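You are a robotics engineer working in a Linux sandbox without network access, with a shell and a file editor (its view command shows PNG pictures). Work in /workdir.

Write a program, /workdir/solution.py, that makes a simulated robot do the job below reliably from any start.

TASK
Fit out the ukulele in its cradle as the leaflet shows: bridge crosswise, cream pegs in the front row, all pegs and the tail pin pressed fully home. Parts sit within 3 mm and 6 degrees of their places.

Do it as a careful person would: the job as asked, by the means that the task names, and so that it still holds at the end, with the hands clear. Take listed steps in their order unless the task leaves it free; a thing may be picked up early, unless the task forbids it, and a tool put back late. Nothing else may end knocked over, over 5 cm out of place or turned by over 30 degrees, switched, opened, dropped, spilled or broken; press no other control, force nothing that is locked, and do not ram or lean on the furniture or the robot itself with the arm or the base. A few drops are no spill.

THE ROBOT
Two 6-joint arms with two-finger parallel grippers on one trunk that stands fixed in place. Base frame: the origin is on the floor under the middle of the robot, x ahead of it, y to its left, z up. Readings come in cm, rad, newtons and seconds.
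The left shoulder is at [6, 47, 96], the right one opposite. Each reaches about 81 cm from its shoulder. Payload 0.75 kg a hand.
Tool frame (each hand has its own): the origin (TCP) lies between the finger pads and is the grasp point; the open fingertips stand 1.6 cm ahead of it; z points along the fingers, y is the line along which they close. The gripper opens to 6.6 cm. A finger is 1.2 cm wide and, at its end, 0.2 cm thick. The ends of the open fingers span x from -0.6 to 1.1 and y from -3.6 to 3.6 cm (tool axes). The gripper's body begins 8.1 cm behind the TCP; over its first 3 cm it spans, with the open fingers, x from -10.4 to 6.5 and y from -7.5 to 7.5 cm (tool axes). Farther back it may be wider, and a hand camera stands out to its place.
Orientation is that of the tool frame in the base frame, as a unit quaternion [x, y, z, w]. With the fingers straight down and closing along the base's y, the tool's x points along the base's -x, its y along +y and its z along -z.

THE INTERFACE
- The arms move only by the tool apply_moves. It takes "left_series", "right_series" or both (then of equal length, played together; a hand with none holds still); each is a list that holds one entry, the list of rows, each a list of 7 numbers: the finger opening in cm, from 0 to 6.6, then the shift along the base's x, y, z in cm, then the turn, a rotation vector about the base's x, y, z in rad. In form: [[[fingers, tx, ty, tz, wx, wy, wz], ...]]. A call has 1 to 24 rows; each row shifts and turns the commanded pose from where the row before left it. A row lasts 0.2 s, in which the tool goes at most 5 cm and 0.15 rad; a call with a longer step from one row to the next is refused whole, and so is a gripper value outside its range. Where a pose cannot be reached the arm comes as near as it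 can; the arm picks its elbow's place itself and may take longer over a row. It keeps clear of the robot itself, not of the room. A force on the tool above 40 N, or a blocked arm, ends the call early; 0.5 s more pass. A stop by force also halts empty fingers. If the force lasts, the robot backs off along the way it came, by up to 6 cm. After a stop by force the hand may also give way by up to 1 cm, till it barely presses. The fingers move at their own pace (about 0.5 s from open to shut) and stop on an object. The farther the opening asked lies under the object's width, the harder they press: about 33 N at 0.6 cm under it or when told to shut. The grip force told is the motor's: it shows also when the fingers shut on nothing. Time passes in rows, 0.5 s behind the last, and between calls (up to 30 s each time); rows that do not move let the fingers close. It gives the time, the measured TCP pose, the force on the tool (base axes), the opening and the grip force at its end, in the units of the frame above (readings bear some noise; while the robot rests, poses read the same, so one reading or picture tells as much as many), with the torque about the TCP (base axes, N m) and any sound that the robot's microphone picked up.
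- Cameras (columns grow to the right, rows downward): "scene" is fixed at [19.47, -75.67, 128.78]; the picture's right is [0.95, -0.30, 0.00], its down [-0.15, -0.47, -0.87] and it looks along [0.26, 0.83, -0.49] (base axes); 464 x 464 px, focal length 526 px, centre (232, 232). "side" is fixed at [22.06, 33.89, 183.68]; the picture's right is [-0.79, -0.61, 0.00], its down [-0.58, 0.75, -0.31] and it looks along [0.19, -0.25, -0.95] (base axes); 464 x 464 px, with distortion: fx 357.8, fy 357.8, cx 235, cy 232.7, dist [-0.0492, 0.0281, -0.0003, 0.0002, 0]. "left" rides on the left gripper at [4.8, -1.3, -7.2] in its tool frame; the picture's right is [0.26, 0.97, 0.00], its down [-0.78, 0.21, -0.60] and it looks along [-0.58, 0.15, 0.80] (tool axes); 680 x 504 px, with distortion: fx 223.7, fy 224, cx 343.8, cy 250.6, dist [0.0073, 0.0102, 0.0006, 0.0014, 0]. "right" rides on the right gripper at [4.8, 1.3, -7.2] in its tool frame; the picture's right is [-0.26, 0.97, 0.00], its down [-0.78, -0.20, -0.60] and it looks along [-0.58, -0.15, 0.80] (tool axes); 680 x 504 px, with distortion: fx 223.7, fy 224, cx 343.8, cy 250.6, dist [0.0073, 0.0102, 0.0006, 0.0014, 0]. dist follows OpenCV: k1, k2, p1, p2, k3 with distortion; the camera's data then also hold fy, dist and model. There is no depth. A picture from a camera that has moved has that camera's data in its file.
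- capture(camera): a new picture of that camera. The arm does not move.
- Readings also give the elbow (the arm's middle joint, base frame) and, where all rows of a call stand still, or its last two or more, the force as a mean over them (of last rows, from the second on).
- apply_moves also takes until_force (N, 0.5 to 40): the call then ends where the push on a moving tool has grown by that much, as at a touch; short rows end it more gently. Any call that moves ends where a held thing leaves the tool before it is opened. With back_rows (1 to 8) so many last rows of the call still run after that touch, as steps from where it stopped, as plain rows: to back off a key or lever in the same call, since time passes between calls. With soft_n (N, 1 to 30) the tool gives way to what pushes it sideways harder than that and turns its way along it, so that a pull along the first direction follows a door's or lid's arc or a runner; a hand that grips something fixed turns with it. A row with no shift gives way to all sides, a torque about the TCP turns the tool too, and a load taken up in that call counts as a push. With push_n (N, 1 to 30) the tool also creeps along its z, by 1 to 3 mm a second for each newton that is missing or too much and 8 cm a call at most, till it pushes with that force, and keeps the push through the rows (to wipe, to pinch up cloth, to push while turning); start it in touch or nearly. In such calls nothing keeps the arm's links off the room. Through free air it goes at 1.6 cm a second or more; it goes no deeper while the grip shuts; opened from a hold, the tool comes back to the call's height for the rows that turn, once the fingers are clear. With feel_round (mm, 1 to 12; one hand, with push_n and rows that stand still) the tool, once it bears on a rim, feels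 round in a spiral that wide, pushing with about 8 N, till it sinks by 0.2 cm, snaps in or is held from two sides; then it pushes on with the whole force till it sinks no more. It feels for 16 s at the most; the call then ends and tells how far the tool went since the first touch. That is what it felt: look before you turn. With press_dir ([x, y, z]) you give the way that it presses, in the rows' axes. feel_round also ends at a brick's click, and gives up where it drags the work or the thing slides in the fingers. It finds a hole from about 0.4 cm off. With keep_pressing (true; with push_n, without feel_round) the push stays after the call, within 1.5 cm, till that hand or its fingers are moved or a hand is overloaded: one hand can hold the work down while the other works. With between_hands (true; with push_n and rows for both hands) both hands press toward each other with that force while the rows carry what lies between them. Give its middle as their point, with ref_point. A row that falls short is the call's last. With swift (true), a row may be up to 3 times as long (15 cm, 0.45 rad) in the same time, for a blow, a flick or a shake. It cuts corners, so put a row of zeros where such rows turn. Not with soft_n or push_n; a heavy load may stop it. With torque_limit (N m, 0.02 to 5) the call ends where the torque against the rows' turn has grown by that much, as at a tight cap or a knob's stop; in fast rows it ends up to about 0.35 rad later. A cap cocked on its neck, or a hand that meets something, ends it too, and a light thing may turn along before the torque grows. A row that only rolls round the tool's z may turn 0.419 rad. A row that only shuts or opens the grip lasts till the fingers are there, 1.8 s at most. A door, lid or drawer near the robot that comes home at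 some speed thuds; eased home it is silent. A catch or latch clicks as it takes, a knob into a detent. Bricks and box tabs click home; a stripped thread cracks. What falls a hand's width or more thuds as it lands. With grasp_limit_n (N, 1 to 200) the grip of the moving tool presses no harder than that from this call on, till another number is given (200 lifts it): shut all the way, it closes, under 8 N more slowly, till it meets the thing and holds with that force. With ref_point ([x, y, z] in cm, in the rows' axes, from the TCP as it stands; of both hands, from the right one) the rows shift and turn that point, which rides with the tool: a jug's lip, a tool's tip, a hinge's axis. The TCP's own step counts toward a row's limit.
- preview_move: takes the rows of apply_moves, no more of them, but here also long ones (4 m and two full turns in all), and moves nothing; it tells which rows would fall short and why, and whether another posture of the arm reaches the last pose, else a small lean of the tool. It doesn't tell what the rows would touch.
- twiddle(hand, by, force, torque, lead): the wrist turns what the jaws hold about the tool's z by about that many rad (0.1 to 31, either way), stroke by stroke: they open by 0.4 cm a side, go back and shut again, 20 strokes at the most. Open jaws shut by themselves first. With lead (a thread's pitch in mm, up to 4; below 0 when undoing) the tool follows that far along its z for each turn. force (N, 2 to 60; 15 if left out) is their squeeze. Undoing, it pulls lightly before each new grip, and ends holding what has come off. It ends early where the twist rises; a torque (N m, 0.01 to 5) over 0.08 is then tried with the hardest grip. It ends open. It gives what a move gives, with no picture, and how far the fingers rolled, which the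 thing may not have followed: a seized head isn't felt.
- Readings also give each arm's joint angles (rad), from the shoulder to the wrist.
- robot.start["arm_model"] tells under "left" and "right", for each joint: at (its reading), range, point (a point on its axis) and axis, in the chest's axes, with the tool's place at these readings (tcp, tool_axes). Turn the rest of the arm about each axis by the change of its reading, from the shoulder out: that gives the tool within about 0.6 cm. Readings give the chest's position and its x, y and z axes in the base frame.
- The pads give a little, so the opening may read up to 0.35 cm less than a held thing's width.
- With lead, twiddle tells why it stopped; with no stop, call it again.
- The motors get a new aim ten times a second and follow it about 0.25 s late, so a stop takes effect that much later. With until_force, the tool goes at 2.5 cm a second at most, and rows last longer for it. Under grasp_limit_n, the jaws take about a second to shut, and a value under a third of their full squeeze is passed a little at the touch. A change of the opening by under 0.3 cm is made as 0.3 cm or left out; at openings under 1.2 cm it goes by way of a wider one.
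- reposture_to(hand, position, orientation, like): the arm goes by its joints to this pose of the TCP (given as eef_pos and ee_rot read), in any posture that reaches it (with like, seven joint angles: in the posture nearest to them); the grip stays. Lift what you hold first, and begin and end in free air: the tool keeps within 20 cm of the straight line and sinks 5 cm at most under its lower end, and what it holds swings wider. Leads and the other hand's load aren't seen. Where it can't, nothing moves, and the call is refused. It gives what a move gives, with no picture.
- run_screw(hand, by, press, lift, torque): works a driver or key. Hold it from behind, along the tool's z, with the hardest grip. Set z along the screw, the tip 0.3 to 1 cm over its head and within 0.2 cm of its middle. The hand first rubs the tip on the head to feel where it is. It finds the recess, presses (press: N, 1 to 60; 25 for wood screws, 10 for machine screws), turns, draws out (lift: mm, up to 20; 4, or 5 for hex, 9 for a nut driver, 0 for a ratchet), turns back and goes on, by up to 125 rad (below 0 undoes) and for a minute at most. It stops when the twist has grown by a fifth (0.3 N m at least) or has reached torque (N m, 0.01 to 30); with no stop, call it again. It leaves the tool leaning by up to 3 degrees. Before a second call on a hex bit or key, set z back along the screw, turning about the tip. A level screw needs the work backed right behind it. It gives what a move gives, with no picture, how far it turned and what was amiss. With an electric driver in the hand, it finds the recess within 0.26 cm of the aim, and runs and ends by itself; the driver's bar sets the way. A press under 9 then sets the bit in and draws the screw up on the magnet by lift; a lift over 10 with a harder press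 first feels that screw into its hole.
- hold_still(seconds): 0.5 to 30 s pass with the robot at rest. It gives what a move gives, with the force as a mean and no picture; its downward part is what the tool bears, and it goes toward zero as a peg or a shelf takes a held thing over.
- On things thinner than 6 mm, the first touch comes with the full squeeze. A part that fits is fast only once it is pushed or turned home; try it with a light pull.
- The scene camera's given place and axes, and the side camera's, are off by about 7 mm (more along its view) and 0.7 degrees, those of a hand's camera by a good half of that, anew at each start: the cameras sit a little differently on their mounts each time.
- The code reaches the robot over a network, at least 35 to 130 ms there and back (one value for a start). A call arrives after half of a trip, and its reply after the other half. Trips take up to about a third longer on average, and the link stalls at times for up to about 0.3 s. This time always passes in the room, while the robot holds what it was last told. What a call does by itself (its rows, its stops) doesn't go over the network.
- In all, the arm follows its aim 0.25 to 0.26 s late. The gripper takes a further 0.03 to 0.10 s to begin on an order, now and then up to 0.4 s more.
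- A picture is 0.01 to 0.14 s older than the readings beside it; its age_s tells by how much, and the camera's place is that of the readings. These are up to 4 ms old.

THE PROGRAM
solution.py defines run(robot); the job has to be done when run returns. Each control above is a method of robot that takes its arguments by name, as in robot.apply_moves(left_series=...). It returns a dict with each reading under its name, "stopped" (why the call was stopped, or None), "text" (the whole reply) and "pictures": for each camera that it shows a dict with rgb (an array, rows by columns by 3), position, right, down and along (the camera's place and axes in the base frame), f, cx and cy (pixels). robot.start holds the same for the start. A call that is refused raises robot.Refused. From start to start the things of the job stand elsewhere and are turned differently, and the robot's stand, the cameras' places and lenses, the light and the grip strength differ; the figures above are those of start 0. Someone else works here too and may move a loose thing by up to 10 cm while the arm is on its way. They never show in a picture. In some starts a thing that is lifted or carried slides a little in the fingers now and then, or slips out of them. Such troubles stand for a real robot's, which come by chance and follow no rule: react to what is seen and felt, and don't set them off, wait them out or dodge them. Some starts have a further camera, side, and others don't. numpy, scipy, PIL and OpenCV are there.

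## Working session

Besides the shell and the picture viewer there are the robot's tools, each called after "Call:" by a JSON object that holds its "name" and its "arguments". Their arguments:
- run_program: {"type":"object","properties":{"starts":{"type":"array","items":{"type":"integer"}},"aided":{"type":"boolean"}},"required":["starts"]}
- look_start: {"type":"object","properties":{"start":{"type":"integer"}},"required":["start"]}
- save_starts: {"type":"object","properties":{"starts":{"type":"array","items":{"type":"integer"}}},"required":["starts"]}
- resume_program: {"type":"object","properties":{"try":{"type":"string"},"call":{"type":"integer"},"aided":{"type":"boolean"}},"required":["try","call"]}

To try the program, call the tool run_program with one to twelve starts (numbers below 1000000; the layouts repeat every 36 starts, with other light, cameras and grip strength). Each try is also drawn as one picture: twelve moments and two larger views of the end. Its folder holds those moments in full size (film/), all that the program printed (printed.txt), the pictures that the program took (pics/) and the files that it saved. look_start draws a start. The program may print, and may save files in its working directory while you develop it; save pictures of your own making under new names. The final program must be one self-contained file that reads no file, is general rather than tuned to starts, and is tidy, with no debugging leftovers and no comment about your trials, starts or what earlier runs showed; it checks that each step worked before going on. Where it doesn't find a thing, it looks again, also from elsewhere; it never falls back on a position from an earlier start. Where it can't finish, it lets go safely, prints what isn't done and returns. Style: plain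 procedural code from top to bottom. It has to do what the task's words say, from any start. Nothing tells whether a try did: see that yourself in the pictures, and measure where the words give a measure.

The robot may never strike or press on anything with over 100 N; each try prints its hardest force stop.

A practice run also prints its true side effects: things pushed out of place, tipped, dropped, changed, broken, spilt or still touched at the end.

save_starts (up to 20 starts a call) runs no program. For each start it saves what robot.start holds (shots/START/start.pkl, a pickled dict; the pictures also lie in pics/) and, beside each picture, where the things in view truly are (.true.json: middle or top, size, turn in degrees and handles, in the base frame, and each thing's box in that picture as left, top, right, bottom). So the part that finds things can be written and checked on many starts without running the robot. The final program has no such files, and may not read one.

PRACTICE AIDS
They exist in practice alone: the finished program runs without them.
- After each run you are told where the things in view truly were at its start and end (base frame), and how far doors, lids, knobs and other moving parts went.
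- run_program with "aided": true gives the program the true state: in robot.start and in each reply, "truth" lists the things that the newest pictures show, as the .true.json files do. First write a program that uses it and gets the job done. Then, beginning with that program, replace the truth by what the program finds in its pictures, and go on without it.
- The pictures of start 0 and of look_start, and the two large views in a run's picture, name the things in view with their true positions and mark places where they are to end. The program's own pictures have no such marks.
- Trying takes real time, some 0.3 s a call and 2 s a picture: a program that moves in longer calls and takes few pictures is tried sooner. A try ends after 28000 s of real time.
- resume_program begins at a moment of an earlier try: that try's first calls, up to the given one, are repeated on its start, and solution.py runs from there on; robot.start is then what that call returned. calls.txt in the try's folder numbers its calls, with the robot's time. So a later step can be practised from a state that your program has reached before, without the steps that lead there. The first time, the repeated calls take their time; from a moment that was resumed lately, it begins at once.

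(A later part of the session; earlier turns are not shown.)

View /workdir/v/close_a.png

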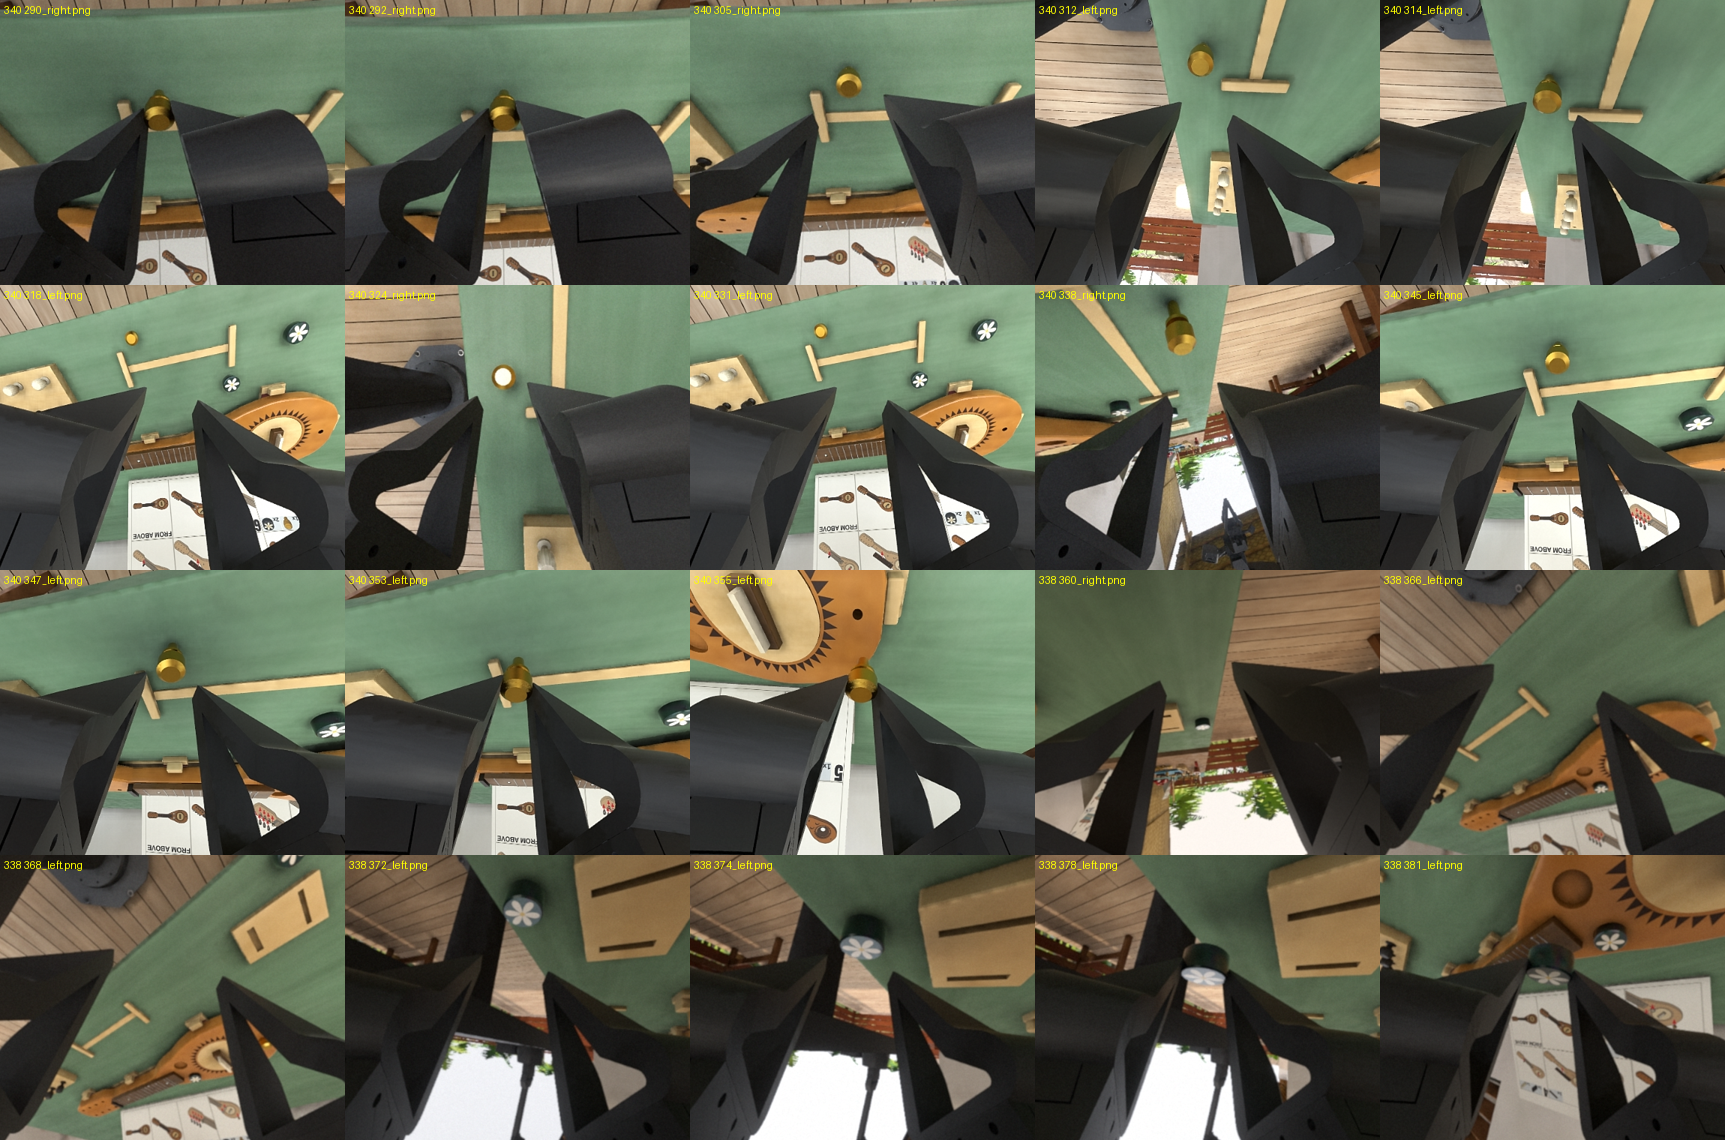

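View /workdir/v/close_b.png

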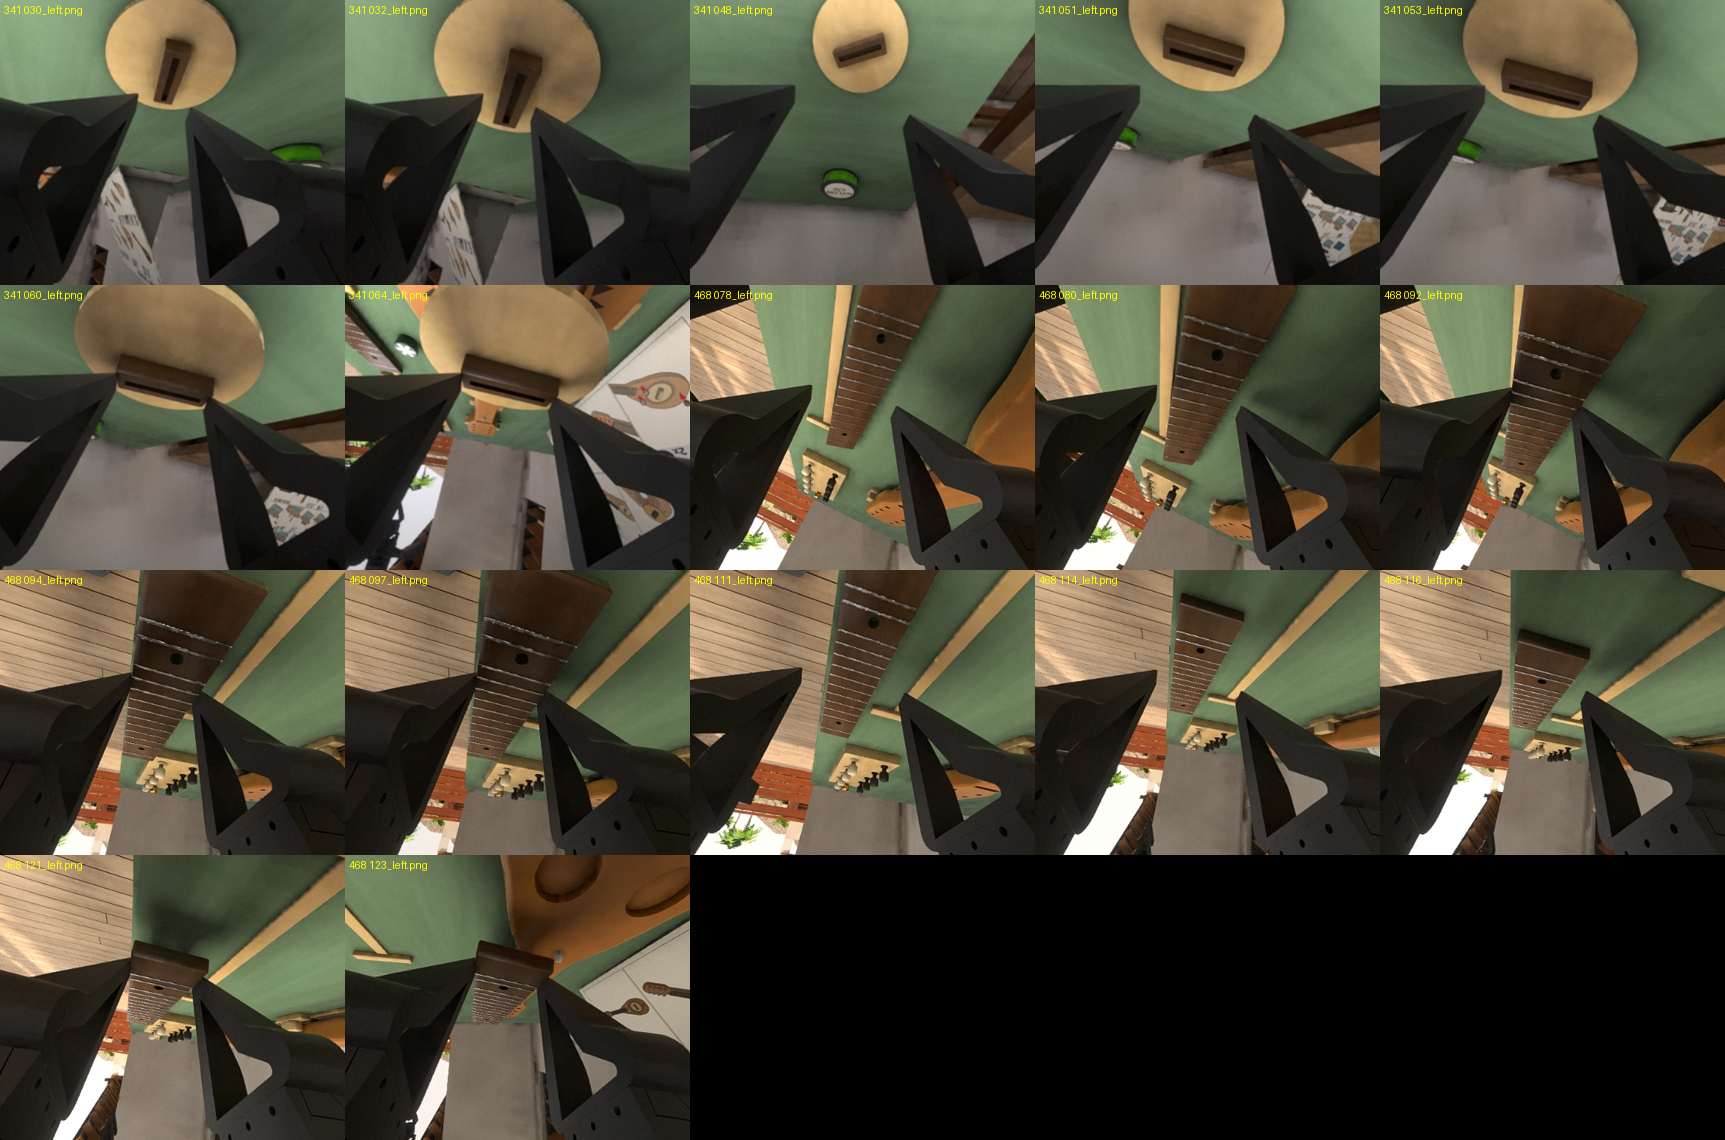

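View /workdir/v/close_c.png

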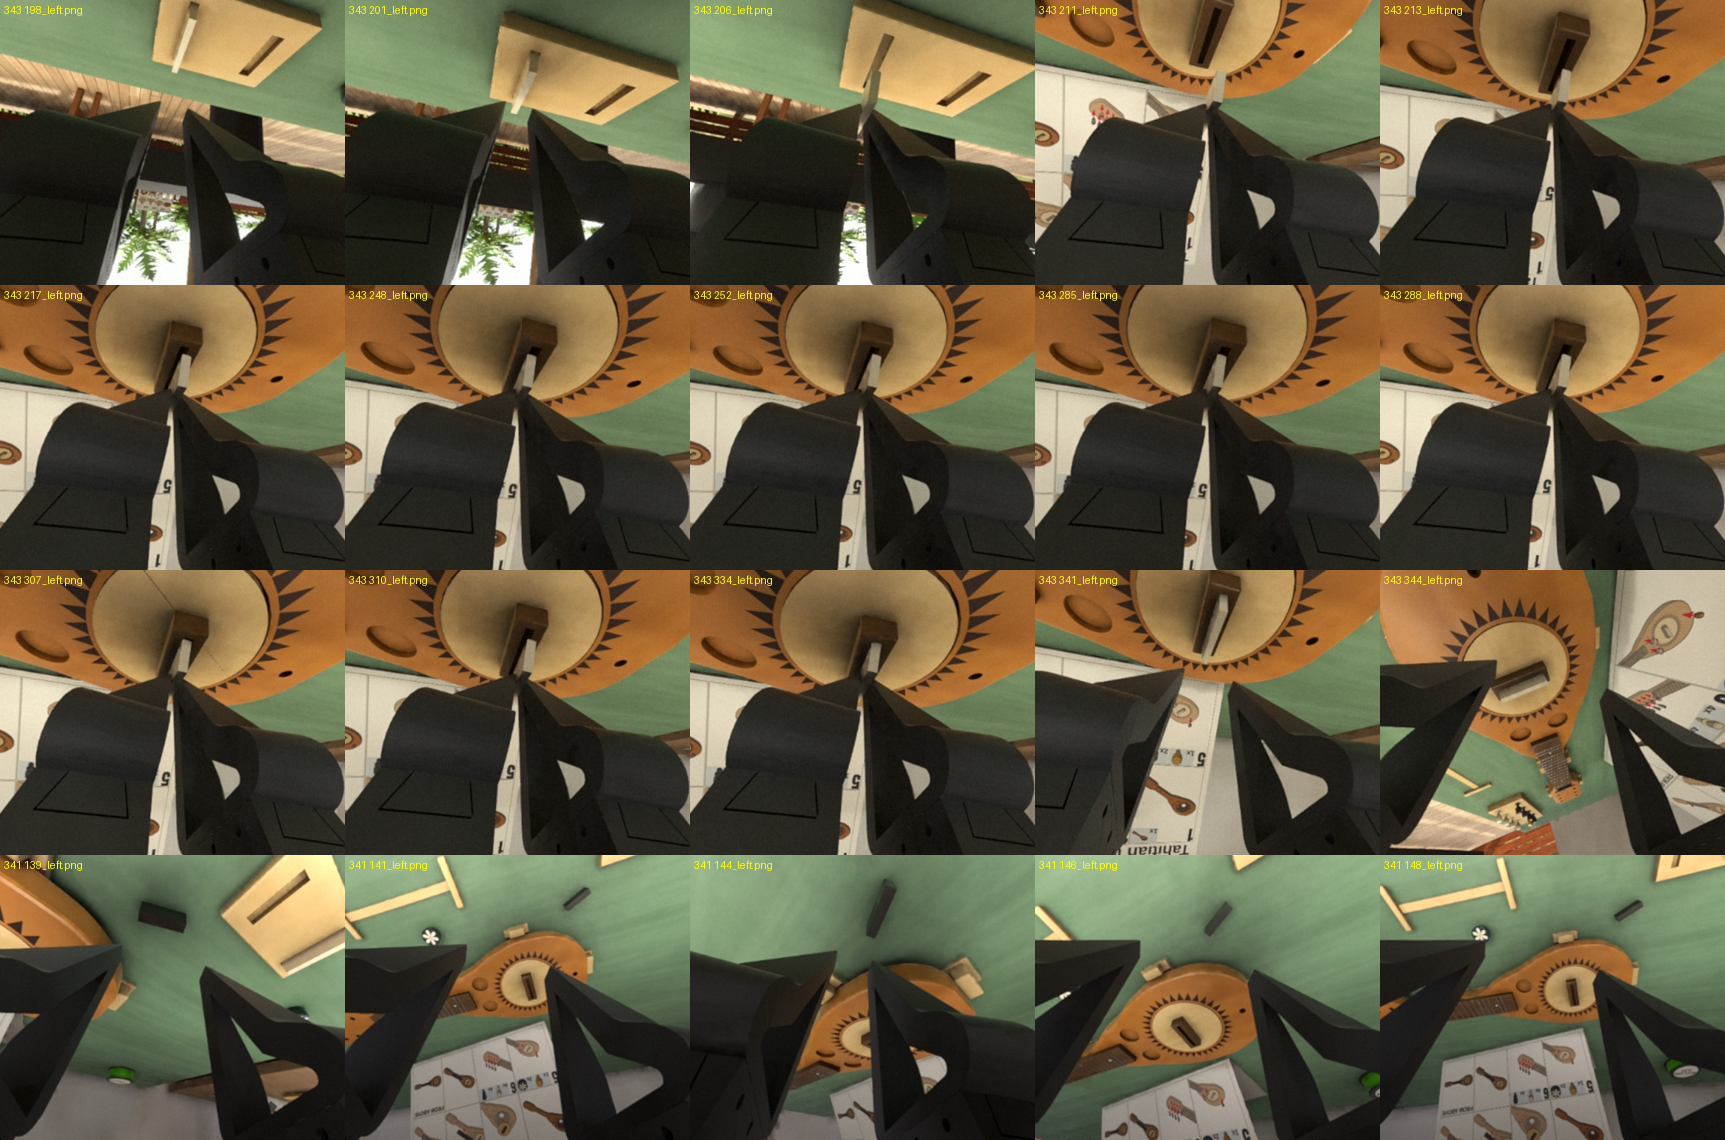

